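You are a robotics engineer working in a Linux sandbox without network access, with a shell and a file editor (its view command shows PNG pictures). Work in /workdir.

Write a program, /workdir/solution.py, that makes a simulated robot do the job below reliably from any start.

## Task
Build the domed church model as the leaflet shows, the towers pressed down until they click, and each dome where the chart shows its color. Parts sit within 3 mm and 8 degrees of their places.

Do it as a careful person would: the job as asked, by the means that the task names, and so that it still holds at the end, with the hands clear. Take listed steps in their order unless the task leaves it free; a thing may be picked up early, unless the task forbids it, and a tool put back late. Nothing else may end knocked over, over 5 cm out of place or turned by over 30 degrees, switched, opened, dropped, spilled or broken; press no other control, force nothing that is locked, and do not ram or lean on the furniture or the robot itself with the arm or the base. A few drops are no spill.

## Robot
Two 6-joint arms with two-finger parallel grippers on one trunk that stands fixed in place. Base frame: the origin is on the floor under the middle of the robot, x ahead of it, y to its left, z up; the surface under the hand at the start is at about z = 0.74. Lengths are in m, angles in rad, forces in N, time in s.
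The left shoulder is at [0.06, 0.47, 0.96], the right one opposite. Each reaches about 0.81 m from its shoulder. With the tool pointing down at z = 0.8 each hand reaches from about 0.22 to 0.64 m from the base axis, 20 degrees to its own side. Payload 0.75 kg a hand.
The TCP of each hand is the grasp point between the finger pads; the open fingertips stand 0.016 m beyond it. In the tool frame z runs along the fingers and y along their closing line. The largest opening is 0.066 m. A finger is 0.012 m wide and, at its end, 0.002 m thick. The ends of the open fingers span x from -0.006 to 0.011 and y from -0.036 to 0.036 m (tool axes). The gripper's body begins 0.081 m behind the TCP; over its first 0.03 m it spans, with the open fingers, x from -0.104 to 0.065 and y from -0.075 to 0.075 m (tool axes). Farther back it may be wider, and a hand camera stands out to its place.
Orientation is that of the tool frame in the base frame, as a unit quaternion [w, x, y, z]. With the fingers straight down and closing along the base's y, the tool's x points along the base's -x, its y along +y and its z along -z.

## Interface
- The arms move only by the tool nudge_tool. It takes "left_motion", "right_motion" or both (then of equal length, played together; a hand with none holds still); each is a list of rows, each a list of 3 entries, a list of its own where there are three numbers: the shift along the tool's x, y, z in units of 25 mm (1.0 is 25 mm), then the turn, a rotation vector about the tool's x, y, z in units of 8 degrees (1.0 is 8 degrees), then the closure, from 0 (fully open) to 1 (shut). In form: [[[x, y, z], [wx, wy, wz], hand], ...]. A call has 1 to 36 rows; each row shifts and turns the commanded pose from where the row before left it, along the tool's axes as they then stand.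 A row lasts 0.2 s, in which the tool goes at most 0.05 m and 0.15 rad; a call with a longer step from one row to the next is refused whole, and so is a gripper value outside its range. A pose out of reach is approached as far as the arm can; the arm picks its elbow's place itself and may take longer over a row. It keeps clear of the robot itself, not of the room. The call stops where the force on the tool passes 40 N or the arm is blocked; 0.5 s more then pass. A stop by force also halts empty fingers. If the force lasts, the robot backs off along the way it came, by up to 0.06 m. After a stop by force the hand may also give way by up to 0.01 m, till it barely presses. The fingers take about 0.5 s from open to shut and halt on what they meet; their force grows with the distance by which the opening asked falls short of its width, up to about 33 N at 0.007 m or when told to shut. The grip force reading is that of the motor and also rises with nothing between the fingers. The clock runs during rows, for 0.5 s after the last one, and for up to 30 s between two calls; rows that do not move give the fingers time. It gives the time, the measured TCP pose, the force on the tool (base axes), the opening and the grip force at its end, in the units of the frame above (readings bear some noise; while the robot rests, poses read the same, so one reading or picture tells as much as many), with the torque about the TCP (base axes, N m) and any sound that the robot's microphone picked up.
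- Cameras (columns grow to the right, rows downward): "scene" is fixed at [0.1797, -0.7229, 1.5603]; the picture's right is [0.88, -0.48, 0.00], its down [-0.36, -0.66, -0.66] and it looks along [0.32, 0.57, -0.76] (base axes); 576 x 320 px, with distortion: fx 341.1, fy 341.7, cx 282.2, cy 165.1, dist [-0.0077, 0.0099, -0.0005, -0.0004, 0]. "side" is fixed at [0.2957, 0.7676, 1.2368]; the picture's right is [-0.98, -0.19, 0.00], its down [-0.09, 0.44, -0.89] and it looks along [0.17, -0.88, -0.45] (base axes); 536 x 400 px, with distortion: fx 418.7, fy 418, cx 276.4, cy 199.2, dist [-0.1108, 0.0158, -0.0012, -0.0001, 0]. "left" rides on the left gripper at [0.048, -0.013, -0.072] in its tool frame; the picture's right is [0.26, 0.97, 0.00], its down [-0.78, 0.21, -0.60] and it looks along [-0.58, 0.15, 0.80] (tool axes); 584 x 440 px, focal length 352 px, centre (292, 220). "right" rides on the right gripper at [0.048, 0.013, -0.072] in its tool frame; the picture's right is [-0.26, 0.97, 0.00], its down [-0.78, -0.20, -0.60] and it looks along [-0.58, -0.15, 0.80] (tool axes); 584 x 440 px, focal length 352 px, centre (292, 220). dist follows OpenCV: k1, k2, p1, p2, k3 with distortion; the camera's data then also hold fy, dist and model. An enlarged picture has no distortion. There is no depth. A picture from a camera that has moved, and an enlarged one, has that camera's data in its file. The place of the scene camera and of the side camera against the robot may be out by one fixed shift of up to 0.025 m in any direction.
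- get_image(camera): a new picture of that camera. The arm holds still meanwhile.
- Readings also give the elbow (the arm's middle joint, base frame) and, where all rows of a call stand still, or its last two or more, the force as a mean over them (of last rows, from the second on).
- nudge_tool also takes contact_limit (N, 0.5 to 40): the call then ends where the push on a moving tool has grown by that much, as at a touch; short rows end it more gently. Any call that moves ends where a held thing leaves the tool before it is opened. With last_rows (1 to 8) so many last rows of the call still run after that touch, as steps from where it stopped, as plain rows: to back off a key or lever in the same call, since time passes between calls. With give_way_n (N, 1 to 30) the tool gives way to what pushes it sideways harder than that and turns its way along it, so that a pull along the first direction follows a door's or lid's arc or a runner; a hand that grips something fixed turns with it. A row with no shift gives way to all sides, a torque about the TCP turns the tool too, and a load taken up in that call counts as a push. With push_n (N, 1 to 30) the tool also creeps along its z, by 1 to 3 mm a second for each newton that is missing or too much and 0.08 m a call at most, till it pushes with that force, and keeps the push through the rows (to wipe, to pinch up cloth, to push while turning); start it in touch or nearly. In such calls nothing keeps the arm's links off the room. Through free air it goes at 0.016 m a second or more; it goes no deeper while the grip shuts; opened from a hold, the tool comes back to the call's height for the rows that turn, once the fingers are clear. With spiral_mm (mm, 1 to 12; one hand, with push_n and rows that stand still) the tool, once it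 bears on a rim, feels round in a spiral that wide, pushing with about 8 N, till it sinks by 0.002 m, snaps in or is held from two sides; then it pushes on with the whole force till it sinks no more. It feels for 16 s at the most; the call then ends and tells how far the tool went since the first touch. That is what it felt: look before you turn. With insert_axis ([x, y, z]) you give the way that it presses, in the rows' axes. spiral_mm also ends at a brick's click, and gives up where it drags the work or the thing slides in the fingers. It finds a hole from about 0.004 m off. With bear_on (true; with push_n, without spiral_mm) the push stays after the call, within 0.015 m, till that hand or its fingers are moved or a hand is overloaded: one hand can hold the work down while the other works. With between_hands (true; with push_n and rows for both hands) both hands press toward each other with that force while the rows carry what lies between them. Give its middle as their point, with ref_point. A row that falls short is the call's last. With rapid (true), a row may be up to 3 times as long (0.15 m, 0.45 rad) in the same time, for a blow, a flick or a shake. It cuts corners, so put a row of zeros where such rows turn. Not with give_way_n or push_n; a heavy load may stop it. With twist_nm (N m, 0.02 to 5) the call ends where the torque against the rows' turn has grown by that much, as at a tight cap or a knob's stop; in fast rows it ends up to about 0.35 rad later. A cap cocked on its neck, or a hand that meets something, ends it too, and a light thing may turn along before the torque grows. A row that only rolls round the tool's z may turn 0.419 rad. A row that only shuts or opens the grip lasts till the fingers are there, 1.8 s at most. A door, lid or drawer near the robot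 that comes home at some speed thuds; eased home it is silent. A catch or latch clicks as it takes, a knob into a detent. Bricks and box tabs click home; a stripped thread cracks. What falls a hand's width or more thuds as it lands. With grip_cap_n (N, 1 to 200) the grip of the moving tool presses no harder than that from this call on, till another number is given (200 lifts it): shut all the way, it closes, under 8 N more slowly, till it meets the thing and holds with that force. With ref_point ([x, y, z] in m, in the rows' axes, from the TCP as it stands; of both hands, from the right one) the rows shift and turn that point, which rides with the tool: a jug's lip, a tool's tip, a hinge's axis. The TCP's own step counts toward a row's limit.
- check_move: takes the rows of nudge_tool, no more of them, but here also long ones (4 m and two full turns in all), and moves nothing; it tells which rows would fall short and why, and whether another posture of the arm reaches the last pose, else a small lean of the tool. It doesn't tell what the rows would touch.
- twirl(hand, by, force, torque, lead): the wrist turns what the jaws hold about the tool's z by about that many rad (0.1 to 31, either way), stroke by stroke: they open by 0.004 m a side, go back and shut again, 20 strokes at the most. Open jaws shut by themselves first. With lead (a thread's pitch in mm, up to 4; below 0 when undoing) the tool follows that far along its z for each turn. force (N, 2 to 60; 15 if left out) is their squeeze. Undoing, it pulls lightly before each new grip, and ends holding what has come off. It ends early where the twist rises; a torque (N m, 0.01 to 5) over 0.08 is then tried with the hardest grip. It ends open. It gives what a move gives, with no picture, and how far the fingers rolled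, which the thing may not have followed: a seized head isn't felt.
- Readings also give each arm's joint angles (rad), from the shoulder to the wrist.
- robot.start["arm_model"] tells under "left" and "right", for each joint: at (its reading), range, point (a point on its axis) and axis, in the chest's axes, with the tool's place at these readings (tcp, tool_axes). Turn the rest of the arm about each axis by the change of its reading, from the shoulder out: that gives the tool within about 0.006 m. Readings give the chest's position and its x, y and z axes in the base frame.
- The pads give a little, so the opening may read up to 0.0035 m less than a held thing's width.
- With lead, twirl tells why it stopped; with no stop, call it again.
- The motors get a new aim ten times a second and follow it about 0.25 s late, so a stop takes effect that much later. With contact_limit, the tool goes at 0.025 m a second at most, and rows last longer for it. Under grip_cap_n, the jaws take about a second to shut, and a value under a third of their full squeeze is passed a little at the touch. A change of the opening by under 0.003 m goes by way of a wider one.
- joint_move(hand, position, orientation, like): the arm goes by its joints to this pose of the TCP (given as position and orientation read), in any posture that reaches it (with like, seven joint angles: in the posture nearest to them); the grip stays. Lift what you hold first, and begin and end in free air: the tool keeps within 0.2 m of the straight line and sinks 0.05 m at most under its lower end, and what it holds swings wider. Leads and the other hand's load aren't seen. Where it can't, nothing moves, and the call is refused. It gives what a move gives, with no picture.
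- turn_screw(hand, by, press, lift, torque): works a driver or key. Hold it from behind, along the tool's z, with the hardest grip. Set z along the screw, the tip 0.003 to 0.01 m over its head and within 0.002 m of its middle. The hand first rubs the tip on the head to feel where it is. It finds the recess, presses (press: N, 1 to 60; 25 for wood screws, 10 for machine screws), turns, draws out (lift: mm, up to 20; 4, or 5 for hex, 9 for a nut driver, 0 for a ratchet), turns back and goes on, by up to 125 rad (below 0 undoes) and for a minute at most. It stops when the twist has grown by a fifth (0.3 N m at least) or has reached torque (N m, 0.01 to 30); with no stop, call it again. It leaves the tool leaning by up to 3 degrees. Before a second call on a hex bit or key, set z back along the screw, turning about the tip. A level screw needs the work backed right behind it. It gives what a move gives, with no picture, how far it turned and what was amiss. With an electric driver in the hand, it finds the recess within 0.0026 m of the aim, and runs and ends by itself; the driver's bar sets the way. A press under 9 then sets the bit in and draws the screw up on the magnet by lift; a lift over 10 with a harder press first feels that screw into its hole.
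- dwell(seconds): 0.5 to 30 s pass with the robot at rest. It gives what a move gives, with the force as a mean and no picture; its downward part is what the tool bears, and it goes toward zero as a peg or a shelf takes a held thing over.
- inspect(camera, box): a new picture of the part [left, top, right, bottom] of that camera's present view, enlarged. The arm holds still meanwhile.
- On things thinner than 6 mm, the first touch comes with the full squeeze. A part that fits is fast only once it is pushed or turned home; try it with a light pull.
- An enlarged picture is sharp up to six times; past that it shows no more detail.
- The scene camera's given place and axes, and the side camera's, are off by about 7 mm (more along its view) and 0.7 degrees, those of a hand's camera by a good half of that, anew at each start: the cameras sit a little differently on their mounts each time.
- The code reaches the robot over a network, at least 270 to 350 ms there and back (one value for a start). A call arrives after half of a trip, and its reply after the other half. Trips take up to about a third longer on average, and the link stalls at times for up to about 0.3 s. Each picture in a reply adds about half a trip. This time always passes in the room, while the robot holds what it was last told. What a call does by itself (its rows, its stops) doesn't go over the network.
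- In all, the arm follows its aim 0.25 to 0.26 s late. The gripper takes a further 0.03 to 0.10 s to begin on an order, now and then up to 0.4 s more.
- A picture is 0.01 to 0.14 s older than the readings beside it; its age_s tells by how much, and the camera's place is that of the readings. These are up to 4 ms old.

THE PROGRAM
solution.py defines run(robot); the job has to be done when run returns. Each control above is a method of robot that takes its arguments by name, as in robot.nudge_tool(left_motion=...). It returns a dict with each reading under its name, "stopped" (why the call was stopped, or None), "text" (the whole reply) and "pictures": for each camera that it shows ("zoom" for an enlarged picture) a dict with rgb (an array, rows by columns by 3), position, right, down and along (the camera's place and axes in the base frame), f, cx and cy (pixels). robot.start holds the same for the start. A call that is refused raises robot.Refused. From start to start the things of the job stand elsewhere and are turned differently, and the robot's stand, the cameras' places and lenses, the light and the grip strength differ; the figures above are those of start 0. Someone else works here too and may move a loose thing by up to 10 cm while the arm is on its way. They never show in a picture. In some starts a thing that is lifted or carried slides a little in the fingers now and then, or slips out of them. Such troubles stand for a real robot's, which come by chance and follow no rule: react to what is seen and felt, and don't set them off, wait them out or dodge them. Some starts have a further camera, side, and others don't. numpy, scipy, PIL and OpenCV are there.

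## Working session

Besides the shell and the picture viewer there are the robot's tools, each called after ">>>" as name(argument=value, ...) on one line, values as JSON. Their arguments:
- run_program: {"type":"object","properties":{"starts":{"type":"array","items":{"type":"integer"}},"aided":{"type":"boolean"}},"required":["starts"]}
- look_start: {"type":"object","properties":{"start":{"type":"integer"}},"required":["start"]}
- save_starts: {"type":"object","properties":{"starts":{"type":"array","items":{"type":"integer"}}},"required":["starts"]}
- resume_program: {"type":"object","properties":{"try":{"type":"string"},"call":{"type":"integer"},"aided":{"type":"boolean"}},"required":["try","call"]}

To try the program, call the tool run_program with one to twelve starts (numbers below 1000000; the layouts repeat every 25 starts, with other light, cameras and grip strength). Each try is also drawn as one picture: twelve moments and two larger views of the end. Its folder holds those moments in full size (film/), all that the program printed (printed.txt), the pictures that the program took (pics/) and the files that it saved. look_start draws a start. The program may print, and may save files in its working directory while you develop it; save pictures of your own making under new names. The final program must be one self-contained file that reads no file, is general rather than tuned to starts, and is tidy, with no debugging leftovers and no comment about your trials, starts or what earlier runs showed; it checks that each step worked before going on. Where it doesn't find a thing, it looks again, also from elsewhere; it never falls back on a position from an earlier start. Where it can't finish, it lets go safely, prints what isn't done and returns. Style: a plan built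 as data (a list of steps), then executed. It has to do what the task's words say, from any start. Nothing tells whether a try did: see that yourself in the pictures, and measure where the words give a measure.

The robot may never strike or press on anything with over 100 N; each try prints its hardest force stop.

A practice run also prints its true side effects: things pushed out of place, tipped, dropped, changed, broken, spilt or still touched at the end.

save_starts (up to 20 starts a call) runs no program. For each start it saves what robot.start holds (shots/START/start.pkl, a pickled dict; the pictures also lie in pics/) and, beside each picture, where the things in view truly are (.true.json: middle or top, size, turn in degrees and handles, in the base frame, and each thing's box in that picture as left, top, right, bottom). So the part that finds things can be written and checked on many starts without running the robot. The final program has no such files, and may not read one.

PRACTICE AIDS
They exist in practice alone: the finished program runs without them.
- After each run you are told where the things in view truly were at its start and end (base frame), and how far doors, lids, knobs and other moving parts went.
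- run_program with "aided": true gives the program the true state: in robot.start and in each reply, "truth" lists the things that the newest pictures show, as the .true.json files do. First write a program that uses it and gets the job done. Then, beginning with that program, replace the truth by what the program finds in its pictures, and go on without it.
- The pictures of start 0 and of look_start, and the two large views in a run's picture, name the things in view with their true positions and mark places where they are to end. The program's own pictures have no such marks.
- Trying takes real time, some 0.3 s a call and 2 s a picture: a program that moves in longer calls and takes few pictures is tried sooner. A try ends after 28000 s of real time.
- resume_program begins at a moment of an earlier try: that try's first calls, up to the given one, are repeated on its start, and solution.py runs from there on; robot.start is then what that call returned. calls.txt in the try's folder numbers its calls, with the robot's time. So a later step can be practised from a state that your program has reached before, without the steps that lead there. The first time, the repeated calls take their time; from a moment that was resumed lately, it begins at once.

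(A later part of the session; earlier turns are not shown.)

```bash
cd /workdir; cat src/00_head.py src/10_solids.py src/20_shapes.py
```

```text
"""Builds the domed church model with two arms, guided by the hand cameras.

The parts are found and measured by drawing their known shapes into the camera's
view and moving the drawing until its edges lie on those of the picture.
"""
import functools
import itertools
import re
from collections import Counter, namedtuple

import cv2
import numpy as np
from scipy.linalg import block_diag
from scipy.ndimage import maximum_filter1d, minimum_filter1d
from scipy.optimize import linear_sum_assignment
from scipy.spatial import ConvexHull
from scipy.spatial.transform import Rotation

cv2.setNumThreads(1)

MM = 0.001
DEG = np.pi / 180
UP = np.array([0.0, 0.0, 1.0])
TABLE_Z = 0.74
TABLE_RGB = np.array([180.0, 165.0, 140.0])

# Colours, relative to the table's
CREAM, DARK, BLACK = np.array([[1.27, 1.31, 1.35], [0.26, 0.26, 0.28], [0.2, 0.2, 0.22]])
RED, GREEN, GREY = np.array([[1.0, 0.4, 0.36], [0.43, 0.72, 0.68], [0.82, 0.88, 1.0]])
ORANGE, GOLD = np.array([[1.2, 0.68, 0.38], [1.0, 0.8, 0.3]])


# ---------------------------------------------------------------------------
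# Poses (4 x 4 matrices)
# ---------------------------------------------------------------------------

def rot(vector):
    return cv2.Rodrigues(np.array(vector, float))[0]


def rot_vector(matrix):
    return Rotation.from_matrix(matrix[:3, :3]).as_rotvec()


def pose(position=(0, 0, 0), rotation=None):
    result = np.eye(4)
    result[:3, 3] = position
    if rotation is not None:
        result[:3, :3] = rotation
    return result


def upright(position, yaw=0.0):
    return pose(position, rot(UP * yaw))


def inverse(frame):
    return pose(-frame[:3, :3].T @ frame[:3, 3], frame[:3, :3].T)


def carry(frame, points):
    return np.asarray(points) @ frame[:3, :3].T + frame[:3, 3]


def shifted(frame, offset):
    return pose(frame[:3, 3] + offset, frame[:3, :3])


def nudged(frame, twist):
    """The frame shifted by twist[:3] and turned about its origin by twist[3:]."""
    return pose(frame[:3, 3] + twist[:3], rot(twist[3:]) @ frame[:3, :3])


def twist_between(start, end):
    return np.r_[end[:3, 3] - start[:3, 3], rot_vector(end[:3, :3] @ start[:3, :3].T)]


def far_apart(first, second, distance, angle):
    return (np.linalg.norm(twist_between(first, second).reshape(2, 3), axis=1) > (distance, angle)).any()


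def yaw_of(frame):
    return np.arctan2(frame[1, 0], frame[0, 0])


def tilt_of(frame):
    return np.arccos(np.clip(frame[2, 2], -1, 1))


def wrap(angle, period=2 * np.pi):
    return (angle + period / 2) % period - period / 2


def unit(vector):
    return vector / max(np.linalg.norm(vector), 1e-12)


def spread(shift, turn):
    """Covariance of a twist from the standard deviations of its shift and turn."""
    return np.diag(np.r_[np.broadcast_to(shift, 3), np.broadcast_to(turn, 3)] ** 2.0)


# ---------------------------------------------------------------------------
# Solids that can be drawn by casting rays (sizes in mm)
# ---------------------------------------------------------------------------

class Block:
    """A convex solid: the hull of its corners."""

    def __init__(self, corners, paint):
        self.corners = np.array(corners, float)
        self.paint = paint
        planes = np.unique(ConvexHull(self.corners).equations.round(5), axis=0)
        self.normals, self.offsets = planes[:, :3].astype(np.float32), planes[:, 3]

    def hit(self, origin, rays):
        slope = self.normals @ rays.T.astype(np.float32)
        slope[slope == 0] = 1e-9
        reach = -(self.normals @ origin + self.offsets).astype(np.float32)[:, None] / slope
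        entering = np.where(slope < 0, reach, -np.inf)
        depth = entering.max(0)
        met = np.flatnonzero((depth > 0) & (depth < np.where(slope > 0, reach, np.inf).min(0)))
        return met, depth[met], self.normals[entering[:, met].argmax(0)]


class Turned:
    """A solid turned about an upright axis, from its outline of (z, radius) points."""

    def __init__(self, outline, paint, at=(0, 0)):
        z, radius = np.array(outline, float).T
        z, radius = np.r_[z[0] - 0.02, z, z[-1] + 0.02], np.r_[0, radius, 0]
        self.low, self.high = z[:-1, None], z[1:, None]
        self.slope = (np.diff(radius) / np.diff(z))[:, None]
        self.waist = radius[:-1, None] - self.slope * self.low
        self.at, self.paint, self.smooth = np.r_[at, 0.0], paint, len(outline) > 5
        self.corners = self.at + np.vstack([ring(radius.max(), z[0]), ring(radius.max(), z[-1])])

    def hit(self, origin, rays):
        x, y, z = origin - self.at
        level = rays[:, 0] ** 2 + rays[:, 1] ** 2
        radius, growth = self.waist + self.slope * z, self.slope * rays[:, 2]
        a = level - growth ** 2
        b = x * rays[:, 0] + y * rays[:, 1] - radius * growth
        square = b * b - a * (x * x + y * y - radius ** 2)
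        reach = (-b - np.sqrt(np.abs(square))) / np.where(a == 0, 1e-12, a)
        height = z + reach * rays[:, 2]
        reach[(square < 0) | (height < self.low) | (height > self.high) | (reach < 0)] = np.inf
        depth = reach.min(0)
        met = np.flatnonzero(np.isfinite(depth))
        outward = np.array([x, y]) + depth[met, None] * rays[met, :2]
        outward /= np.linalg.norm(outward, axis=1, keepdims=True) + 1e-9
        slope = self.slope[reach[:, met].argmin(0), 0]
        if self.smooth:
            slope = np.interp(z + depth[met] * rays[met, 2], (self.low + self.high)[1:-1, 0] / 2,
                              self.slope[1:-1, 0])
        normals = np.c_[outward, -slope]
        return met, depth[met], normals / np.linalg.norm(normals, axis=1, keepdims=True)


def ring(apothem, z):
    """The corners of an octagon whose flats face along the axes."""
    angle = (np.arange(8) + 0.5) * np.pi / 4
    radius = apothem / np.cos(np.pi / 8)
    return np.c_[radius * np.cos(angle), radius * np.sin(angle), np.full(8, z)]


def octagon(levels, paint):
    return Block(np.vstack([ring(apothem, z) for z, apothem in levels]), paint)


def box(xs, ys, zs, paint):
    return Block(list(itertools.product(xs, ys, zs)), paint)


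def peg(radius, foot, top, at=(0, 0)):
    return Turned([(foot, radius), (top - 0.9, radius), (top, radius - 0.8)], CREAM, at)


def across_flat(points):
    """How far points lie sideways from the middle of their eighth of the circle."""
    angle = wrap(np.arctan2(points[:, 1], points[:, 0]), np.pi / 4)
    return np.hypot(points[:, 0], points[:, 1]) * np.sin(angle)


def wall(ground, trim, half_width, frame, windows, bands=(), across=across_flat):
    """A paint with framed, arched windows (sill, top) and bands (foot, top) of trim."""
    def paint(points):
        side, z = np.abs(across(points)), points[:, 2]
        colour = np.tile(ground, (len(points), 1))
        for foot, top in bands:
            colour[(z > foot) & (z < top)] = trim
        for sill, top in windows:
            outside = np.hypot(side, np.maximum(z - top + half_width, 0)) - half_width
            colour[(outside < frame) & (z > sill - frame * 0.6)] = trim
            colour[(outside < 0) & (z > sill)] = DARK
        return colour
    return paint


# ---------------------------------------------------------------------------
# The kit (sizes in mm; colours relative to the table's)
# ---------------------------------------------------------------------------

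DECK_MIDDLE, DECK_TOP, PLAZA_TOP, PEG_PITCH = np.array([17.5, 8.5]), 34.0, 14.0, 70.0
TREE_SPOT = np.array([-104.5, -91.5])


def base_solids():
    """The base; its steps face -y."""
    x, y = DECK_MIDDLE

    def across(points):
        off = points[:, :2] - DECK_MIDDLE
        return wrap(np.where(np.abs(off[:, 0]) > np.abs(off[:, 1]), off[:, 1], off[:, 0]) + 7.92, 15.83)

    solids = [box((-127.5, 127.5), (-116.5, 116.5), (0, PLAZA_TOP), GREY),
              box((x - 94.6, x + 94.6), (y - 94.6, y + 94.6), (PLAZA_TOP, 31.1),
                  wall(RED * 0.7, CREAM * 0.7, 2.9, 1.2, [(18, 28)], across=across)),
              box((x - 97, x + 97), (y - 97, y + 97), (31.1, DECK_TOP), GREEN),
              peg(3.25, PLAZA_TOP, PLAZA_TOP + 12, TREE_SPOT)]
    for step in range(4):
        solids.append(box((x - 26, x + 26), (y - 121.6 + 6.75 * step, y - 94.6),
                          (PLAZA_TOP, PLAZA_TOP + 4.3 * (step + 1)), CREAM * 0.95))
    for spot in itertools.product((-1, 0, 1), repeat=2):
        radius = (8.75, 6.25, 4.25)[np.abs(spot).sum()]
        solids.append(peg(radius, DECK_TOP, DECK_TOP + 12, DECK_MIDDLE + PEG_PITCH * np.array(spot)))
    return solids


def tower_solids(apothem, eaves, roof, peg_radius, paint, trim):
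    solids = [octagon([(0, apothem), (eaves - 2.5, apothem)], paint),
              octagon([(eaves - 2.5, apothem + 0.8), (eaves, apothem + 0.8)], trim),
              octagon([(eaves, apothem), (roof, apothem * 0.73)], GREEN),
              peg(peg_radius, roof, roof + 9)]
    gable = np.array([(apothem - np.sin(t) - depth, 0.37 * apothem * np.cos(t), eaves + 6.2 * np.sin(t))
                      for t in np.linspace(0, np.pi, 5) for depth in (0, 2)])
    return solids + [Block(gable @ rot(UP * side * np.pi / 4).T, trim) for side in range(8)]


def dome_solids(radius, height, drum, colour):
    shares = np.array([(0, 0.67), (0.08, 0.84), (0.18, 0.96), (0.3, 1), (0.42, 0.96), (0.54, 0.8),
                       (0.66, 0.56), (0.8, 0.28), (1, 0.04)])
    bulb = shares * (height - 23, radius) + (13.3, 0)
    finial = np.array([(-10, 0.9), (-8.7, 2.1), (-7.5, 2.45), (-6.3, 2.1), (-5, 1.1), (0, 0.5)])
    windows = wall(CREAM * 0.85, RED * 0.8, 0.145 * drum, 0.9, [(3.8, 10.2)], [(1.8, 2.8)])
    return [Turned([(0, drum), (13.3, drum)], windows), Turned(bulb, np.array(colour)),
            Turned(finial + (height, 0), GOLD)]


def spire_solids():
    def tent(points):
        rib = np.abs(across_flat(points)) > np.hypot(*points[:, :2].T) * np.sin(np.pi / 8) - 0.55
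        return np.where(rib[:, None], CREAM * 0.95, RED * 0.9)

    return [octagon([(0, 14.3), (15.4, 14.3)], wall(CREAM * 0.9, RED, 2.6, 1.1, [(3.1, 10.5)], [(0.6, 1.7)])),
            octagon([(15.4, 14.3), (55.5, 7.2)], tent), octagon([(55.5, 7.9), (57.5, 7.9)], CREAM),
            peg(3.25, 57.5, 67)]


def tree_solids():
    crown = [(9, 8), (12, 13.5), (16, 15.6), (21, 16.5), (27, 16.3), (33, 14.4), (38, 11), (42, 6.5), (44, 2)]
    return [Turned([(0, 11.6), (3, 11.6), (4, 6.3), (9, 6.3)], np.array([0.36, 0.29, 0.27])),
            Turned(crown, np.array([0.33, 0.52, 0.42]))]


def finger_solids(opening):
    """Both fingers in the tool's axes."""
    tip = [(x, y, 17.5) for x in (-2.1, 8.0) for y in (0.26, 1.9)]
    root = [(x, y, -60) for x in (-29.6, 23.7) for y in (7.9, 35.8)]
    corners = np.array(tip + root) + (0, opening / 2 / MM, 0)
    return [Block(corners * (1, side, 1), BLACK) for side in (-1, 1)]


# Where the pads meet a part: at which height and width, how far out along the fingers,
# and by how much the height may be missed
Grip = namedtuple("Grip", "height width depth play")


class Kind(namedtuple("Kind", "solids outline seat body tip slants")):
    """A kind of part.

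    outline: cylinders (top, radius) that hold it; seat: the height at which the next part rests;
    body, tip: the usual grip, and one for places that the hand cannot get down to;
    slants: how its axis may rise when it lies on its side (degrees).
    """

    radius = property(lambda self: self.outline[0][1])
    height = property(lambda self: self.outline[-1][0])
    sided = property(lambda self: self.seat is not None)


def tower(apothem, eaves, roof, peg_radius, paint, trim, grip_height):
    outline = [(roof - 2, (apothem + 0.8) * 1.08), (roof, apothem * 0.85), (roof + 9, peg_radius)]
    return Kind(tower_solids(apothem, eaves, roof, peg_radius, paint, trim), outline, roof,
                Grip(grip_height, 2 * apothem, 14, 2.7), Grip(roof + 8, 2 * peg_radius, 14, 1.5), [1])


def dome(radius, height, drum, colour, grip_height):
    outline = np.array([(0.52, 1), (0.62, 0.86), (0.72, 0.6), (1, 0.28)]) * (height, radius)
    return Kind(dome_solids(radius, height, drum, colour), outline, None,
                Grip(grip_height, 2 * radius, 10, 2.7), Grip(height - 7.5, 4.9, 13, 1.5), [13, -28])


SHORT_WALL = wall(CREAM * 0.95, RED, 2.2, 1.3, [(8, 27)], [(2.7, 4)])
TALL_WALL = wall(RED, CREAM * 0.95, 2.7, 1.4, [(9, 24), (35.5, 50.5)], [(3, 4.6), (31, 32.6)])
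CENTRAL_WALL = wall(ORANGE, CREAM * 0.95, 3.1, 1.6, [(8, 20), (31, 43), (54, 66)],
                    [(2.8, 4.8), (25.2, 27.2), (47.6, 49.6)])
SMALL_DOMES = {"pink": (1.25, 0.85, 1.05), "purple": (0.7, 0.5, 0.95),
               "teal": (0.35, 0.85, 0.92), "yellow": (1.3, 1.1, 0.4)}
LARGE_DOMES = {"orange": (1.0, 0.68, 0.36), "blue": (0.5, 0.65, 1.1),
               "green": (0.6, 0.82, 0.4), "red": (1.1, 0.6, 0.58)}

BASE = base_solids()
KINDS = {
    "short tower": tower(14.3, 38, 46, 3.4, SHORT_WALL, RED, 26),
    "tall tower": tower(17.1, 58.5, 67.5, 4.9, TALL_WALL, CREAM * 0.95, 44),
    "central tower": tower(20.3, 76, 85, 6.6, CENTRAL_WALL, CREAM * 0.95, 62),
    "tent spire": Kind(spire_solids(), [(25, 15.5), (40, 13.5), (57.5, 10.5), (67, 3.5)], 57.5,
                       Grip(10, 28.6, 14, 1.8), Grip(66, 6.5, 14, 1.5), [-8, 0]),
    "tree": Kind(tree_solids(), [(35, 16.5), (44, 13)], None, Grip(26, 32, 13, 2), None, [10]),
    "gold dome": dome(11.4, 46, 7.4, GOLD, 20),
    **{f"{name} dome": dome(14.3, 52, 9.5, colour, 22) for name, colour in SMALL_DOMES.items()},
    **{f"{name} dome": dome(18.1, 60, 12, colour, 24) for name, colour in LARGE_DOMES.items()},
}
```

```bash
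cd /workdir; cat src/30_vision.py src/40_kinematics.py
```

```text
# ---------------------------------------------------------------------------
# Drawing things into a camera's view, and fitting them to its picture
# ---------------------------------------------------------------------------

Drawing = namedtuple("Drawing", "colour owner depth")
Edges = namedtuple("Edges", "points normals profiles owner")
Fit = namedtuple("Fit", "frame covariance score seen")

CHANNELS = np.array([[0.22, 0.26, 0.12], [0.7, -0.7, 0], [0.3, 0.3, -0.6]], np.float32)
PROFILE = 3


class Lens:
    """A pinhole camera; pixel centres have whole coordinates."""

    def __init__(self, f, cx, cy, width, height):
        self.f, self.centre, self.size = f, np.array([cx, cy]), np.array([width, height])

    def project(self, points):
        points = np.asarray(points)
        return points[..., :2] / np.maximum(points[..., 2:], 1e-4) * self.f + self.centre

    def rays(self, pixels):
        flat = (np.asarray(pixels, float) - self.centre) / self.f
        return np.concatenate([flat, np.ones(flat.shape[:-1] + (1,))], -1)

    def window(self, points, margin=0):
        """The part of the picture (low and high corner) that holds these points."""
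        if points[:, 2].max() < 0.01:
            return np.zeros(2, int), np.zeros(2, int)
        pixels = self.project(points)
        low = np.clip(np.floor(pixels.min(0)) - margin, 0, self.size)
        high = np.clip(np.ceil(pixels.max(0)) + 1 + margin, 0, self.size)
        return low.astype(int), high.astype(int)

    def cropped(self, low, high):
        return Lens(self.f, *(self.centre - low), *(high - low))

    def reduced(self, factor):
        return Lens(self.f / factor, *((self.centre + 0.5) / factor - 0.5), *(self.size // factor))


def draw(lens, things, up):
    """Draws (solids, frame) pairs, placed in the camera's axes, in front of the table."""
    width, height = lens.size
    colour = np.ones((height, width, 3), np.float32)
    owner = np.full((height, width), -1)
    depth = np.full((height, width), np.inf)
    all_rays = lens.rays(np.stack(np.meshgrid(np.arange(width), np.arange(height)), -1))
    for index, (solids, frame) in enumerate(things):
        origin, light = inverse(frame)[:3, 3] / MM, up @ frame[:3, :3]
        for solid in solids:
            low, high = lens.window(carry(frame, solid.corners * MM))
            if (high <= low).any():
                continue
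            rays = all_rays[low[1]:high[1], low[0]:high[0]].reshape(-1, 3) @ frame[:3, :3]
            met, reach, normals = solid.hit(origin, rays)
            rows, columns = np.divmod(met, high[0] - low[0])
            nearer = reach * MM < depth[rows + low[1], columns + low[0]]
            pixels = rows[nearer] + low[1], columns[nearer] + low[0]
            paint = solid.paint
            if callable(paint):
                paint = paint(origin + reach[nearer, None] * rays[met[nearer]])
            colour[pixels] = paint * (0.7 + 0.3 * normals[nearer] @ light)[:, None]
            owner[pixels], depth[pixels] = index, reach[nearer] * MM
    return Drawing(colour, owner, depth)


def features(colour, blur):
    return cv2.GaussianBlur(colour, (0, 0), blur) @ CHANNELS.T


def profiles(image, pixels, normals, reach):
    """The image's slope along lines across edges, `reach` pixels to either side."""
    steps = np.arange(-reach - 1, reach + 2)[None, :, None]
    where = (pixels[:, None] + steps * normals[:, None]).astype(np.float32)
    values = cv2.remap(image, where, None, cv2.INTER_LINEAR, borderMode=cv2.BORDER_REPLICATE)
    return values[:, 2:] - values[:, :-2]


def find_edges(lens, drawing, wanted, most=900):
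    """Points on the drawn edges that belong to the wanted things."""
    image = features(drawing.colour, 1.0)
    dx, dy = (cv2.Scharr(image, -1, *order) / 32 for order in ((1, 0), (0, 1)))
    xx, xy, yy = (cv2.GaussianBlur((a * b).sum(2), (0, 0), 0.8)
                  for a, b in ((dx, dx), (dx, dy), (dy, dy)))
    strength = np.sqrt((dx * dx + dy * dy).sum(2))
    straight = np.hypot(xx - yy, 2 * xy) > 0.7 * (xx + yy)
    rows, columns = np.nonzero((strength > 0.022) & straight)
    angle = 0.5 * np.arctan2(2 * xy[rows, columns], (xx - yy)[rows, columns])
    normals, pixels = np.c_[np.cos(angle), np.sin(angle)], np.c_[columns, rows]
    keep = ((pixels >= 3) & (pixels < lens.size - 3)).all(1)
    normals, pixels = normals[keep], pixels[keep]

    def beside(values, step):
        x, y = np.rint(pixels + step * normals).astype(int).T
        return values[y, x]

    depths = np.array([beside(drawing.depth, step) for step in (0, -1.4, 1.4)])
    owners = np.array([beside(drawing.owner, step) for step in (0, -1.4, 1.4)])
    front = np.where(depths[0] < depths.min(0) * 1.03, 0, depths.argmin(0)), np.arange(len(pixels))
    ridge = beside(strength, 0) >= np.maximum(beside(strength, -1), beside(strength, 1))
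    keep = np.flatnonzero(ridge & np.isin(owners[front], wanted))
    if len(keep) > most:
        keep = np.random.default_rng(0).choice(keep, most, replace=False)
    if len(keep) < 8:
        return None
    points = lens.rays(pixels[keep]) * depths[front][keep, None]
    shapes = profiles(image, pixels[keep], normals[keep], PROFILE)
    return Edges(points, normals[keep], shapes, owners[front][keep])


def match_edges(lens, image, edges, reach):
    """For each edge, the three likeliest shifts across it, with their likeness."""
    pixels = lens.project(edges.points)
    seen = profiles(image, pixels, edges.normals, PROFILE + reach + 1)
    seen = np.lib.stride_tricks.sliding_window_view(seen, 2 * PROFILE + 1, axis=1)
    product = np.einsum("nkcs,nsc->nk", seen, edges.profiles)
    own, other = (edges.profiles ** 2).sum((1, 2))[:, None], (seen ** 2).sum((2, 3))
    likeness = product / np.sqrt(own * (other + 0.08 * own))
    before, middle, after = likeness[:, :-2], likeness[:, 1:-1], likeness[:, 2:]
    peaks = np.where((middle >= before) & (middle > after), middle, 0)
    best = np.argsort(-peaks, axis=1)[:, :3]
    before, middle, after = (np.take_along_axis(product[:, k:], best, 1) for k in range(3))
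    fraction = np.clip(0.5 * (after - before) / np.maximum(2 * middle - before - after, 1e-6), -1, 1)
    return best - reach + fraction, np.take_along_axis(peaks, best, 1)


def edge_jacobian(lens, edges, pivot):
    """How far each edge moves across itself under a twist about the pivot."""
    points, normals = edges.points, edges.normals
    pull = np.c_[normals, -(normals * points[:, :2]).sum(1) / points[:, 2]] * lens.f / points[:, 2:]
    return np.c_[pull, np.cross(points - pivot, pull)]


def settle_edges(jacobian, shifts, likeness, noise, information, expected, reach):
    """The twist that lays most edges on a match, by ever narrower weighting."""
    twist, trust = np.zeros(len(expected)), np.clip((likeness - 0.45) / 0.45, 0, 1) ** 2
    for width in np.r_[np.geomspace(reach * 0.7, 0.9, 7), 0.9, 0.9]:
        closeness = trust * np.exp(-0.5 * ((shifts - (jacobian @ twist)[:, None]) / width) ** 2)
        share = closeness / (closeness.sum(1, keepdims=True) + 0.3)
        weight = jacobian.T / noise ** 2
        total = (weight * share.sum(1)) @ jacobian + information
        twist = np.linalg.solve(total, weight @ (share * shifts).sum(1) + information @ expected)
    return twist, total, closeness.max(1)


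class View:
    """A picture, coloured so that the table is white, with the camera's supposed pose."""

    def __init__(self, colour, lens, frame, foreground=()):
        self.colour, self.lens, self.frame = colour, lens, frame
        self.foreground = list(foreground)
        self.levels, self.hidden = {}, None

    def in_axes(self, things):
        """Things placed in the room, in the camera's axes."""
        return [(solids, inverse(self.frame) @ place) for solids, place in things]

    def hide(self, things):
        """From now on, what lies behind these things or the fingers counts as out of sight."""
        covered = np.uint8(draw(self.lens.reduced(4), self.in_axes(things) + self.foreground, UP).owner >= 0)
        self.hidden = cv2.resize(cv2.dilate(covered, np.ones((3, 3))), tuple(self.lens.size))

    def sample(self, image, points):
        """The image's values at a grid of points in the room, and which points are in sight."""
        if self.hidden is None:
            self.hide([])
        pixels = self.lens.project(carry(inverse(self.frame), points)).astype(np.float32)
        hidden = cv2.remap(self.hidden, pixels, None, cv2.INTER_NEAREST, borderValue=1)
        return cv2.remap(image, pixels, None, cv2.INTER_LINEAR), hidden == 0

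    def level(self, factor):
        if factor not in self.levels:
            lens = self.lens.reduced(factor)
            width, height = lens.size * factor
            small = cv2.resize(self.colour[:height, :width], tuple(lens.size),
                               interpolation=cv2.INTER_AREA)
            self.levels[factor] = lens, features(small, 0.8)
        return self.levels[factor]

    def sketch(self, factor, movers, others, margin):
        """Draws the things (in the camera's axes) around the movers; gives lens, corner, drawing."""
        lens = self.level(factor)[0]
        corners = np.vstack([carry(frame, solid.corners * MM)
                             for solids, frame in movers for solid in solids])
        low, high = lens.window(corners, margin)
        if (high - low < 2 * margin).any():
            return None
        lens = lens.cropped(low, high)
        return lens, low, draw(lens, movers + others + self.foreground, self.frame[2, :3])

    def fit(self, group, frame, covariance, others=(), levels=(4, 2, 1), reach=6, start=None):
        """Fits the pose of a rigid group of things; all is in the camera's axes."""
        prior, information = frame, np.linalg.inv(covariance)
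        frame = prior if start is None else start
        result = Fit(frame, covariance, 0.0, 0)
        for factor in levels:
            movers = [(solids, frame @ place) for solids, place in group]
            sketch = self.sketch(factor, movers, list(others), 8)
            edges = sketch and find_edges(sketch[0], sketch[2], range(len(group)))
            if not edges:
                continue
            lens, image = self.level(factor)
            shifts, likeness = match_edges(lens, image, edges, reach)
            noise = np.hypot(0.4, 0.2 * MM * lens.f / edges.points[:, 2])
            twist, total, matched = settle_edges(
                edge_jacobian(lens, edges, frame[:3, 3]), shifts, likeness,
                noise * np.sqrt(max(1, len(noise) / 60)), information,
                twist_between(frame, prior), reach)
            frame = nudged(frame, twist)
            result = Fit(frame, np.linalg.inv(total), matched.mean(), len(matched))
        return result


# ---------------------------------------------------------------------------
# The arms' geometry, and what the pictures tell about their hidden errors
# ---------------------------------------------------------------------------

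HANDS = ("left", "right")
SIDE = {"left": 1, "right": -1}
SHOULDER = {hand: np.array([0.06, 0.47 * SIDE[hand], 0.96]) for hand in HANDS}
UPPER_ARM = np.array([0.05955, 0.0, 0.3])
FOREARM, WRIST_TO_TCP, ARM_LENGTH = 0.3, 0.1997, 0.598
JOINT_AXES = np.array([[0, 0, 1], [0, 1, 0], [0, 1, 0], [0, 0, 1], [0, 1, 0], [0, 0, 1]], float)
JOINT_LOW = np.array([-3.0, -1.7, 0.6, -2.9, 0.12, -2.95])
JOINT_HIGH = np.array([3.0, 1.16, 2.85, 2.9, 2.1, 2.95])
BENDING = [1, 2, 4]  # the joints that bend, not twist, the arm
FINGERS_DOWN = np.diag([-1.0, 1.0, -1.0])


def forward(hand, joints):
    """The tool's pose, and each joint's axis and a point on it."""
    rotation, point, axes, points = np.eye(3), SHOULDER[hand], [], []
    links = (None, UPPER_ARM, UP * FOREARM, None, None, UP * WRIST_TO_TCP)
    for axis, angle, link in zip(JOINT_AXES, joints, links):
        axes.append(rotation @ axis)
        points.append(point)
        rotation = rotation @ rot(axis * angle)
        if link is not None:
            point = point + rotation @ link
    return pose(point, rotation), np.array(axes), np.array(points)


def shoulder_to_wrist(hand, tools):
    return tools[..., :3, 3] - tools[..., :3, 2] * WRIST_TO_TCP - SHOULDER[hand]


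def within_length(hand, tool):
    """The pose, leaned just enough to bring the wrist within the arm's length."""
    wrist = shoulder_to_wrist(hand, tool)
    excess, axis = max(np.linalg.norm(wrist) - ARM_LENGTH, 0), np.cross(tool[:3, 2], unit(wrist))
    return nudged(tool, np.r_[0, 0, 0, axis * excess / (WRIST_TO_TCP * (axis @ axis + 0.01))])


def joints_for(hand, tools):
    """The joint angles (elbow up) for tool poses; beyond the arm's length the elbow is straight."""
    x, y, z = shoulder_to_wrist(hand, tools).T
    upper, crook = np.linalg.norm(UPPER_ARM), np.arctan2(UPPER_ARM[0], UPPER_ARM[2])
    cosine = np.clip((x * x + y * y + z * z - upper ** 2 - FOREARM ** 2) / (2 * upper * FOREARM), -1, 1)
    bend, waist = np.arccos(cosine), np.arctan2(y, x)
    rise = np.arctan2(np.hypot(x, y), z) - np.arctan2(FOREARM * np.sin(bend), upper + FOREARM * cosine)
    axes = np.stack([arm_direction(waist, rise + bend + np.pi / 2),
                     arm_direction(waist + np.pi / 2, 0 * waist + np.pi / 2),
                     arm_direction(waist, rise + bend)], -2)
    rest = axes @ tools[..., :3, :3]
    return np.stack([waist, rise - crook, bend + crook, np.arctan2(rest[..., 1, 2], rest[..., 0, 2]),
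                     np.arccos(np.clip(rest[..., 2, 2], -1, 1)),
                     np.arctan2(rest[..., 2, 1], -rest[..., 2, 0])], -1)


def arm_direction(waist, pitch):
    return np.stack([np.cos(waist) * np.sin(pitch), np.sin(waist) * np.sin(pitch), np.cos(pitch)], -1)


def leeway(joints, which=slice(6)):
    """How far the joints are from their limits (rad); negative out of reach."""
    return np.minimum(joints - JOINT_LOW, JOINT_HIGH - joints)[..., which].min(-1)


def read_joints(reply, hand):
    signs = np.array([-SIDE[hand], 1, 1, -SIDE[hand], 1, -SIDE[hand]])
    return np.delete(reply[hand + "_joint angles"], 2) * signs


def read_tool(reply, hand):
    w, x, y, z = reply[hand + "_orientation"]
    return pose(reply[hand + "_position"], Rotation.from_quat([x, y, z, w]).as_matrix())


def read_camera(picture):
    axes = np.array([picture["right"], picture["down"], picture["along"]]).T
    return pose(picture["position"], Rotation.from_matrix(axes).as_matrix())


def lever(offset):
    """Takes a twist about one point to the same twist about a point `offset` away."""
    result = np.eye(6)
    result[:3, 3:] = np.cross(offset, np.eye(3))
    return result


def turned_axes(rotation):
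    return np.kron(np.eye(2), rotation)


Sighting = namedtuple("Sighting", "hand joints fit stand")


class Calibration:
    """Each arm's joint offsets, camera mount and footing, fitted to sightings of things.

    The things stand upright on the table; their poses (stands) are fitted along.
    """

    def __init__(self, start):
        self.mount = {hand: inverse(read_tool(start, hand)) @ read_camera(start["pictures"][hand])
                      for hand in HANDS}
        self.jaws = {hand: np.eye(4) for hand in HANDS}
        self.mount_prior = {hand: (self.mount[hand], spread(5 * MM, 0.5 * DEG)) for hand in HANDS}
        self.offsets = {hand: np.zeros(6) for hand in HANDS}
        self.footing = {hand: pose(SHOULDER[hand]) for hand in HANDS}
        self.sightings, self.stands = [], []
        self.covariance = None

    def root(self, hand):
        return self.footing[hand] @ pose(-SHOULDER[hand])

    def true_tool(self, hand, joints):
        return self.root(hand) @ forward(hand, joints + self.offsets[hand])[0] @ self.jaws[hand]

    def camera(self, hand, joints):
        return self.true_tool(hand, joints) @ self.mount[hand]

    def jacobian(self, hand, joints):
        """The tool's twist for each joint's turn."""
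        tool, axes, points = forward(hand, joints + self.offsets[hand])
        return np.c_[np.cross(axes, tool[:3, 3] - points), axes].T

    def joints_for(self, hand, tools):
        """The joint readings at which the tool truly has these poses."""
        tools = inverse(self.root(hand)) @ tools @ inverse(self.jaws[hand])
        return joints_for(hand, tools) - self.offsets[hand]

    def within_reach(self, hand, tool, inward=0.0):
        """The pose, drawn towards the shoulder by at least `inward`, and as far as the arm needs."""
        direction = unit((SHOULDER[hand] - tool[:3, 3]) * (1, 1, 0))
        tools = np.tile(tool, (120, 1, 1))
        tools[:, :3, 3] += np.outer(inward + 0.002 * np.arange(120), direction)
        return tools[np.argmax(leeway(self.joints_for(hand, tools), BENDING) >= 0)]

    def add(self, stand, fits):
        """Takes in one thing's (view, fit) pairs."""
        for view, fit in fits:
            spin = wrap(yaw_of(stand) - yaw_of(view.frame @ fit.frame))
            if len(self.stands):
                axis = fit.frame[:3, 2]
                fit = fit._replace(frame=fit.frame @ upright(np.zeros(3), spin),
                                   covariance=fit.covariance + np.outer(*[np.r_[0, 0, 0, axis]] * 2))
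            self.sightings.append(Sighting(view.hand, view.joints, fit, len(self.stands)))
        self.stands.append(stand)

    def linearised(self, sighting):
        """A sighting's misfit, and how the unknowns change it."""
        hand, stand = sighting.hand, self.stands[sighting.stand]
        tool = self.true_tool(hand, sighting.joints)
        camera, spot = tool @ self.mount[hand], stand[:3, 3]
        _, axes, points = forward(hand, sighting.joints + self.offsets[hand])
        rows = np.zeros((6, 6 + len(self.stands), 6))
        first = 3 * HANDS.index(hand)
        rows[:, first] = -np.c_[np.cross(axes, spot - points), axes].T
        rows[:, first + 1] = -lever(spot - camera[:3, 3]) @ turned_axes(tool[:3, :3])
        rows[:, first + 2] = -lever(spot - SHOULDER[hand])
        rows[:, 6 + sighting.stand] = np.eye(6)
        misfit = twist_between(inverse(camera) @ stand, sighting.fit.frame)
        return misfit, turned_axes(camera[:3, :3].T) @ rows.reshape(6, -1)

    def priors(self):
        """(covariance, pull) for each block of six unknowns."""
        for hand in HANDS:
            mount, covariance = self.mount_prior[hand]
            yield np.diag([0.025, 0.012, 0.012, 0.04, 0.04, 0.03]) ** 2, -self.offsets[hand]
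            yield covariance, twist_between(self.mount[hand], mount)
            yield (spread(2 * MM, [0.004, 0.004, 0.0001]),
                   twist_between(self.footing[hand], pose(SHOULDER[hand])))
        for stand in self.stands:
            level = upright(np.r_[stand[:2, 3], TABLE_Z], yaw_of(stand))
            yield spread([1, 1, 0.2 * MM], [0.0005, 0.0005, 1]), twist_between(stand, level)

    def solve(self, rounds=3):
        for _ in range(rounds):
            blocks = [(np.linalg.inv(covariance), pull) for covariance, pull in self.priors()]
            total = block_diag(*[information for information, _ in blocks])
            pull = np.concatenate([information @ pull for information, pull in blocks])
            for sighting in self.sightings:
                misfit, rows = self.linearised(sighting)
                weight = np.linalg.inv(sighting.fit.covariance + spread(0.3 * MM, 0.08 * DEG))
                weight /= np.sqrt(1 + misfit @ weight @ misfit / 12)
                total += rows.T @ weight @ rows
                pull += rows.T @ weight @ misfit
            self.covariance = np.linalg.inv(total)
            steps = (self.covariance @ pull).reshape(-1, 6)
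            for hand, (offsets, mount, footing) in zip(HANDS, steps[:6].reshape(2, 3, 6)):
                self.offsets[hand] = self.offsets[hand] + offsets
                self.mount[hand] = nudged(self.mount[hand], mount)
                self.footing[hand] = nudged(self.footing[hand], footing)
            self.stands = [nudged(stand, step) for stand, step in zip(self.stands, steps[6:])]
```

```bash
cd /workdir; cat src/50_arm.py src/60_survey.py
```

```text
# ---------------------------------------------------------------------------
# Moving an arm and looking through its camera
# ---------------------------------------------------------------------------

FULL_OPENING = 0.066
SLACK = np.array([2.0, 14.0, 7.0, 4.0, 5.0, 3.0]) * 0.001  # half of each joint's dead band (rad)
STIFFNESS = np.array([70.0, 480.0, 240.0, 90.0, 90.0, 90.0])  # N m / rad


class Trouble(Exception):
    """A step has not gone as planned."""


def pointing(heading, lean):
    """The fingers down, then leaning towards the heading; the camera is on the near side."""
    return rot(UP * heading) @ rot([0, -lean, 0]) @ FINGERS_DOWN


def azimuth(hand, point):
    return np.arctan2(*(point - SHOULDER[hand])[1::-1])


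def eased(joints, step):
    """Points along a chain of joint vectors, at most `step` apart, slow at both ends."""
    joints = np.array(joints)
    gaps = np.abs(np.diff(joints, axis=0)) * (1, 1, 0.7, 0.4, 0.5, 0.3)
    along = np.r_[0, np.cumsum(np.linalg.norm(gaps, axis=1))]
    count = int(1.5 * along[-1] / step) + 1
    share = np.arange(1, count + 1) / count
    return np.array([np.interp(along[-1] * share ** 2 * (3 - 2 * share), along, angles)
                     for angles in joints.T]).T


def table_colour(rgb, lens, frame, expected, widths):
    """The commonest colour near the expected one, where the table should be."""
    pixels = np.stack(np.meshgrid(*(np.arange(0, size, 4) for size in lens.size)), -1)
    rays = lens.rays(pixels) @ frame[:3, :3].T
    spots = frame[:3, 3] + rays * (TABLE_Z - frame[2, 3]) / np.minimum(rays[..., 2:], -1e-3)
    colours = rgb[::4, ::4][(np.abs(spots[..., :2] - (0.48, -0.05)) < (0.2, 0.6)).all(-1)] + 1.0
    colours = colours[colours[:, 1] > 0.55 * expected[1]]
    tints, tint = np.log(colours[:, ::2] / colours[:, 1:2]), np.log(expected[::2] / expected[1])
    for width in widths:
        alike = np.abs(tints - tint).max(1) < width
        if alike.sum() < 300:
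            return expected
        tint = np.median(tints[alike], 0)
    return np.median(colours[alike], 0)


def lens_of(picture):
    height, width = picture["rgb"].shape[:2]
    return Lens(picture["f"], picture["cx"] - 0.5, picture["cy"] - 0.5, width, height)


class Arm:
    """One arm. Poses are those of the jaws in the room, as far as the calibration knows."""

    def __init__(self, robot, hand, calibration):
        self.robot, self.hand, self.calibration = robot, hand, calibration
        self.reply, self.closure, self.heard = robot.start, 0.0, []
        picture = robot.start["pictures"][hand]
        self.white = table_colour(picture["rgb"], lens_of(picture), read_camera(picture),
                                  TABLE_RGB, (0.12, 0.07, 0.04, 0.03))
        self.take_aim_from_reading()

    def take_aim_from_reading(self):
        self.aim = read_tool(self.reply, self.hand)
        self.lead = np.array([0, 0.7, 0, 0, 0, 0]) * SLACK

    def lost_aim(self):
        """Whether the robot has dropped the aim, as it does with one that it cannot reach."""
        return far_apart(self.aim, read_tool(self.reply, self.hand), 0.048, 7 * DEG)

    def joints(self):
        return joints_for(self.hand, read_tool(self.reply, self.hand))

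    def tool(self):
        return self.calibration.true_tool(self.hand, self.joints())

    def opening(self):
        return self.reply[self.hand + "_width"]

    def joints_for(self, tool):
        joints = self.calibration.joints_for(self.hand, self.calibration.within_reach(self.hand, tool))
        if leeway(joints) < -0.06:
            raise Trouble("a pose is out of the arm's reach")
        return joints

    def rows_to(self, aim):
        """Rows that move the aim there, in the robot's own steps of 0.1 mm and 0.01 degrees."""
        twist = twist_between(self.aim, aim)
        count = int(max(np.linalg.norm(twist[:3]) / 0.047, np.linalg.norm(twist[3:]) / 0.145)) + 1
        for left in range(count, 0, -1):
            shift, turn = twist_between(self.aim, aim).reshape(2, 3) @ self.aim[:3, :3] / left
            shift, turn = shift.round(4), (turn / DEG).round(2)
            yield [(shift / 0.025).tolist(), (turn / 8).tolist(), self.closure]
            self.aim = self.aim @ pose(shift, rot(turn * DEG))

    def play(self, rows, rest, **options):
        rows = rows + [[[0, 0, 0], [0, 0, 0], self.closure]] * rest
        for first in range(0, len(rows), 36):
            self.reply = self.robot.nudge_tool(**{self.hand + "_motion": rows[first:first + 36]}, **options)
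            self.heard += re.findall("[a-z]+", str(self.reply.get("heard", "")))
            if self.reply["stopped"]:
                self.take_aim_from_reading()
                raise Trouble(self.reply["stopped"])

    def turn_joints(self, steps, rest=1):
        """Turns the joints by these steps, leading each by its dead band."""
        rows, aim = [], joints_for(self.hand, self.aim)
        for step in steps:
            lead = np.clip(self.lead + 4 * step, -SLACK, SLACK)
            aim = np.clip(aim + step + lead - self.lead,
                          np.minimum(aim, JOINT_LOW - 0.06), np.maximum(aim, JOINT_HIGH + 0.03))
            self.lead = lead
            rows += self.rows_to(forward(self.hand, aim)[0])
        self.play(rows, rest)

    def follow(self, path, step=0.07):
        """Goes through a chain of joint vectors."""
        for _ in range(3):
            if self.lost_aim():
                self.take_aim_from_reading()
            here = self.joints()
            self.turn_joints(np.diff([here, *eased([here, *path], step)], axis=0), rest=2)
            path = path[-1:]
            if not far_apart(forward(self.hand, path[0])[0], read_tool(self.reply, self.hand), 0.03, 6 * DEG):
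                return
        raise Trouble("the arm does not get where it is sent")

    def slide(self, target, step=0.02):
        """Goes straight to the pose."""
        here = self.tool()
        twist = twist_between(here, target)
        count = int(np.linalg.norm(twist[:3]) / 0.01) + 1
        self.follow([self.joints_for(nudged(here, twist * (k + 1) / count)) for k in range(count)], step)

    def descend(self, point, goal, beyond):
        """Steers a point of the tool down to the goal, and `beyond` it unless the hand bears on something.

        The joints stick and slip, so it goes in small steps, each with a small correction.
        """
        axes, friction = rot(UP * azimuth(self.hand, goal)), 1.0
        careful = 2.4 * np.linalg.norm((goal - SHOULDER[self.hand])[:2]) ** 2 / STIFFNESS[1]
        for _ in range(90):
            out, across, height = (carry(self.tool(), point) - goal) @ axes
            push = self.reply[self.hand + "_ft_force"][2]
            if height > 3 * MM:
                friction = np.clip(push, friction, 6)
            if height < -beyond or push > friction + 3.5:
                return
            if self.lost_aim():
                break
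            step = np.array([0.3 * out, 0.7 * across * (abs(across) > 0.35 * MM), 2 * MM])
            if height < 3 * MM:
                step[2] = min(step[2], careful)
            if height < -MM:
                step[:2] = 0
            elif np.hypot(out, across) > 0.9 * MM + abs(height) / 4:
                step[2] /= 3
            self.play(list(self.rows_to(within_length(self.hand, shifted(self.aim, -axes @ step)))), 1)
        raise Trouble("the hand does not get down")

    def trail(self):
        """How far the aims lie from the readings, and the lead, with the joints at ease."""
        return joints_for(self.hand, self.aim) - self.joints() - 0.4 * self.lead, 0.6 * self.lead

    def press(self, force):
        """Bears down on what the hand touches with so many newtons more."""
        self.turn_joints([-force * self.calibration.jacobian(self.hand, self.joints())[2] / STIFFNESS / 3] * 3, 2)

    def relax(self, trail):
        """Takes the load off again: the aims trail as they did in free air."""
        aim, (gap, self.lead) = joints_for(self.hand, self.aim), trail
        path = np.linspace(aim, self.joints() + gap, 4)[1:]
        self.play([row for joints in path for row in self.rows_to(forward(self.hand, joints)[0])], 1)

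    def clicked(self):
        """Whether a part has been heard to snap home, and not to pop out again."""
        return [sound for sound in self.heard if sound in ("snap", "pop")][-1:] == ["snap"]

    def set_opening(self, opening, rest=4):
        self.closure = float(np.clip(1 - opening / FULL_OPENING, 0, 1))
        self.play([], rest)

    def view_of(self, picture):
        mount, lens = self.calibration.mount[self.hand], lens_of(picture)
        white = table_colour(picture["rgb"], lens, self.tool() @ mount, self.white, (0.03,))
        fingers = finger_solids(self.opening()), inverse(mount)
        view = View((picture["rgb"] / white).astype(np.float32), lens, self.tool() @ mount, [fingers])
        view.hand, view.joints, view.bare = self.hand, self.joints(), bare_table(view)
        return view

    def look(self):
        return self.view_of(self.robot.get_image(camera=self.hand)["pictures"][self.hand])


# ---------------------------------------------------------------------------
# Finding the base, and calibrating the arms on it
# ---------------------------------------------------------------------------

CELL = 0.004
MAP_XS, MAP_YS = np.arange(0.1, 1.0, CELL), np.arange(-0.85, 0.75, CELL)
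ALONE = np.eye(4)


def map_points(z):
    x, y = np.meshgrid(MAP_XS, MAP_YS, indexing="ij")
    return np.stack([x, y, np.full_like(x, z)], -1)


def fit_in_room(view, group, frame, covariance, others=(), **options):
    """View.fit for a pose, its covariance and the other things given in the room's axes."""
    camera = inverse(view.frame)
    axes = turned_axes(camera[:3, :3])
    return view.fit(group, camera @ frame, axes @ covariance @ axes.T, view.in_axes(others), **options)


def find_jaws(views, covariance):
    """The fingers' pose in the camera's axes; they alone stay put from view to view."""
    steady = np.percentile([view.colour for view in views], 80, axis=0).astype(np.float32)
    solids, frame = views[0].foreground[0]
    covariance = lever(frame[:3, 3]) @ covariance @ lever(frame[:3, 3]).T
    return View(steady, views[0].lens, views[0].frame).fit(
        [(solids, ALONE)], frame, covariance, levels=(8, 8, 4, 2, 1, 1))


def find_deck(view):
    """How well, and where, the base's green deck shows in the view, up to quarter turns."""
    colour, seen = view.sample(view.colour, map_points(TABLE_Z + DECK_TOP * MM)[25:190, 80:330])
    red, green, blue = np.moveaxis(colour, -1, 0)
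    deck = (red < 0.74 * green) & (blue < 1.15 * green) & (blue > 0.75 * green)
    votes = np.float32(seen * (2 * deck - 1))
    offsets = np.stack(np.meshgrid(*[np.arange(-42, 43) * CELL] * 2, indexing="ij"), -1)
    best = 0, None
    for yaw in np.arange(0, 90, 5) * DEG:
        size = np.abs(offsets @ rot(UP * yaw)[:2, :2]).max(-1)
        inside, around = size < 0.094, (size > 0.1) & (size < 0.12)
        match = cv2.filter2D(votes, -1, (inside / inside.sum() - around / around.sum()) / 2,
                             borderType=cv2.BORDER_CONSTANT)
        i, j = np.unravel_index(match.argmax(), match.shape)
        if match[i, j] > best[0]:
            best = match[i, j], upright([MAP_XS[25 + i], MAP_YS[80 + j], TABLE_Z], yaw)
    return best


def base_under(deck, yaw):
    return upright(deck[:3, 3], yaw) @ pose(np.r_[-DECK_MIDDLE * MM, 0])


def bare_table(view):
    """1 where the picture shows the empty table, also in shadow."""
    red, green, blue = np.moveaxis(cv2.GaussianBlur(view.colour, (0, 0), 1.0) + 0.01, -1, 0)
    bare = (np.abs(red / green - 1) < 0.06) & (np.abs(blue / green - 0.985) < 0.065) & (green > 0.5)
    return np.float32(cv2.morphologyEx(np.uint8(bare), cv2.MORPH_OPEN, np.ones((3, 3))))


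def occupancy(views, heights):
    """The share of the views that see something other than the table through each cell."""
    shares = []
    for z in heights:
        points = map_points(TABLE_Z + z)
        samples = [view.sample(view.bare, points) for view in views]
        shares.append(sum((1 - bare) * seen for bare, seen in samples)
                      / (sum(seen * 1.0 for _, seen in samples) + 0.3))
    return np.float32(np.mean(shares, 0))


def over_base(base, points, margin):
    return (np.abs(carry(inverse(base), points)[..., :2]) < np.array([127.5, 116.5]) * MM + margin).all(-1)


def small_things(views, base, margin=0.012):
    """The spots on the table, this far from the base and in reach, that bear something of a part's size."""
    filled = occupancy(views, (0.014, 0.022, 0.03))
    bulk = cv2.morphologyEx(filled, cv2.MORPH_OPEN, np.ones((15, 15)))
    bumps = cv2.GaussianBlur(filled - bulk, (0, 0), 2.2)
    points = map_points(TABLE_Z)
    peaks = ((bumps == cv2.dilate(bumps, np.ones((11, 11)))) & (bumps > 0.25)
             & (cv2.GaussianBlur(filled, (0, 0), 1) > 0.62)
             & ~over_base(base, points, margin) & (np.abs(points[..., 0] - 0.5) < 0.28))
    return [spot for spot in points[peaks] if min(np.linalg.norm(spot - SHOULDER[hand]) for hand in HANDS) < 0.81]


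def in_sight(view, spot, height):
    return view.sample(view.bare, spot + np.array([[[0, 0, 0], [0, 0, height]]]))[1].all()


def unlikeness(view, kind, frame, others=(), play=2):
    """How much of the kind's look the picture fails to show within `play` pixels of this pose.

    It is 0 for a perfect match, and about 1 where the picture shows only the other things.
    """
    part, others = view.in_axes([(kind.solids, frame)]), view.in_axes(others)
    factor = 2 if part[0][1][2, 3] > 0.2 else 4
    sketch = view.sketch(factor, part, others, 4 + play)
    if sketch is None:
        return 1.0
    lens, low, drawing = sketch
    seen = view.level(factor)[1][low[1]:low[1] + lens.size[1], low[0]:low[0] + lens.size[0]]
    drawn, inner = features(drawing.colour, 1.2), np.s_[play:-play, play:-play]
    empty = features(draw(lens, others, view.frame[2, :3]).colour, 1.2) if others else CHANNELS.sum(1)
    near = cv2.dilate(np.uint8(drawing.owner == 0), np.ones((5, 5))) * (drawing.owner <= len(others))
    mask = near[inner][..., None] * np.float32([0.6, 1, 1])
    misfit = cv2.matchTemplate(cv2.GaussianBlur(seen, (0, 0), 0.9), drawn[inner], cv2.TM_SQDIFF, mask=mask)
    return (misfit.min() + 0.01) / ((((drawn - empty)[inner] * mask) ** 2).sum() + 0.01)


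def table_limits(views, base):
    """The x of the table's near edge and, for each y of the map, the x at which an easel begins."""
    points, filled = map_points(TABLE_Z), occupancy(views, (0.002,)) > 0.55
    edge = MAP_XS[(filled[:, np.abs(MAP_YS) < 0.35].mean(1) > 0.5) & (MAP_XS < 0.3)].max(initial=0.22)
    filled = np.uint8(filled & ~over_base(base, points, 0.008))
    bulky = cv2.morphologyEx(filled, cv2.MORPH_OPEN, np.ones((16, 16))) > 0
    next_table = maximum_filter1d(filled[(MAP_XS > 0.33) & (MAP_XS < 0.6)].mean(0) > 0.85, 13)
    foot = np.where(bulky & ~next_table & (points[..., 0] > 0.6), points[..., 0], 1.0).min(0)
    return edge, maximum_filter1d(minimum_filter1d(foot, 27), 21)


def find_base(views):
    """Fits of the base, as (view, fit) pairs, in the views that show its deck."""
    decks = sorted(((*find_deck(view), view) for view in views), key=lambda deck: -deck[0])
    decks = [(deck, view) for match, deck, view in decks if match > 0.55]
    turns = []
    for quarter in range(4):
        fits = []
        for deck, view in decks:
            yaw = yaw_of(decks[0][0]) + quarter * np.pi / 2
            guess = base_under(deck, yaw + wrap(yaw_of(deck) - yaw, np.pi / 2))
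            fits.append((view, fit_in_room(view, [(BASE, ALONE)], guess, spread(15 * MM, 3 * DEG),
                                           levels=(4, 4, 2, 1))))
        turns.append(fits)
    best = max(turns, key=lambda fits: sum(fit.score for _, fit in fits))
    return [(view, fit) for view, fit in best if fit.score > 0.35]


def on_table(frame):
    return upright(np.r_[frame[:2, 3], TABLE_Z], yaw_of(frame))


def is_lying(frame):
    return tilt_of(frame) > 45 * DEG


def lying_at(kind, spot, heading, tilt=None):
    """The pose of a part on its side, with its bulk over the spot and its top towards the heading."""
    rotation = rot(UP * heading) @ rot([0, tilt or (90 - kind.slants[0]) * DEG, 0])
    rise = kind.body.width / 2 - rotation[2, 2] * kind.body.height
    return pose(spot + (UP * rise - rotation[:, 2] * (1, 1, 0) * 0.45 * kind.height) * MM, rotation)


def fit_part(view, kind, frame, others=(), doubt=5 * MM):
    """Fits a part that stands or lies near this pose."""
    levels = (4, 2, 1) if (inverse(view.frame) @ frame)[2, 3] < 0.22 else (2, 2, 1)
    pivot, tilt = lever(-frame[:3, 2] * kind.body.height * MM), (5 if is_lying(frame) else 0.6) * DEG
    covariance = pivot @ spread([doubt, doubt, 1.3 * MM], [tilt, tilt, 10 * DEG]) @ pivot.T
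    turns = (0, 15, -15) if kind.sided and not is_lying(frame) else (0,)
    return max((fit_in_room(view, [(kind.solids, ALONE)], frame @ upright(np.zeros(3), turn * DEG),
                            covariance, others, levels=levels) for turn in turns), key=lambda fit: fit.score)


def nearest_views(views, spot, count=5):
    views = [view for view in views if in_sight(view, spot, 0.06)]
    return sorted(views, key=lambda view: np.linalg.norm(view.frame[:3, 3] - spot))[:count]


def is_there(views, name, frame, others):
    """Whether the views show the part at this pose; so too if none of them could."""
    looks = [unlikeness(view, KINDS[name], frame, others) for view in nearest_views(views, frame[:3, 3])]
    return np.median(looks or 0) < 0.75


def least_unlikeness(views, name, spot, fallen):
    """How badly the part explains the thing at the spot; if it may have fallen, in its likeliest pose."""
    kind, views = KINDS[name], nearest_views(views, spot)

    def rated(frame, views):
        return np.median([unlikeness(view, kind, frame, play=4 if fallen else 2) for view in views] or 1)

    lying = [lying_at(kind, spot, heading * DEG) for heading in range(0, 360, 20) if fallen]
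    lying.sort(key=lambda frame: rated(frame, views[:2]))
    return min(rated(frame, views) for frame in [pose(spot)] + lying[:3])


def find_parts(views, spots, names, fallen=False, clutter=()):
    """Gives each of the named parts the spot that looks most like it; also the spots left over."""
    looks = {name: [least_unlikeness(views, name, spot, fallen) for spot in spots] for name in set(names)}
    costs = np.full((len(names), len(spots) + len(names)), 0.5)
    for column, spot in enumerate(spots):
        known = any(np.linalg.norm(spot - other) < 0.02 for other in clutter)
        costs[:, column] = [looks[name][column] * (1 + known) for name in names]
    columns = linear_sum_assignment(np.log(costs))[1]
    return ([(name, spots[column]) for name, column in zip(names, columns) if column < len(spots)],
            [spot for column, spot in enumerate(spots) if column not in columns])


def measure_part(views, name, frame):
    """The pose of a part on the table that is near this one, and its (view, fit) pairs."""
    kind = KINDS[name]
    fits = [(view, fit_part(view, kind, frame)) for view in nearest_views(views, frame[:3, 3])]
    fits = [(view, fit) for view, fit in fits if fit.score > 0.25]
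    if not fits:
        return frame, []
    frames, weights = np.array([view.frame @ fit.frame for view, fit in fits]), [fit.score ** 2 for _, fit in fits]
    if is_lying(frame):
        middle = np.median([carry(frame, UP * 0.45 * kind.height * MM) for frame in frames], 0)
        heading = np.arctan2(*(weights @ frames[:, :3, 2])[1::-1])
        return lying_at(kind, np.r_[middle[:2], TABLE_Z], heading, tilt_of(frame)), fits
    yaw = np.angle(weights @ np.exp(8j * np.array([yaw_of(frame) for frame in frames]))) / 8
    return on_table(upright(np.median(frames[:, :3, 3], 0), yaw)), fits


def likeliest_pose(views, name, spot):
    """The pose, standing or lying, in which the edges of the part at this spot fit the views best."""
    kind, near = KINDS[name], nearest_views(views, spot)
    guesses = [pose(spot)] + [lying_at(kind, spot, heading * DEG, (90 - slant) * DEG)
                              for slant in kind.slants for heading in range(0, 360, 30)]
    return max((measure_part(near, name, guess)[0] for guess in guesses),
               key=lambda frame: sum(fit_part(view, kind, frame, doubt=1.5 * MM).score for view in near))
```

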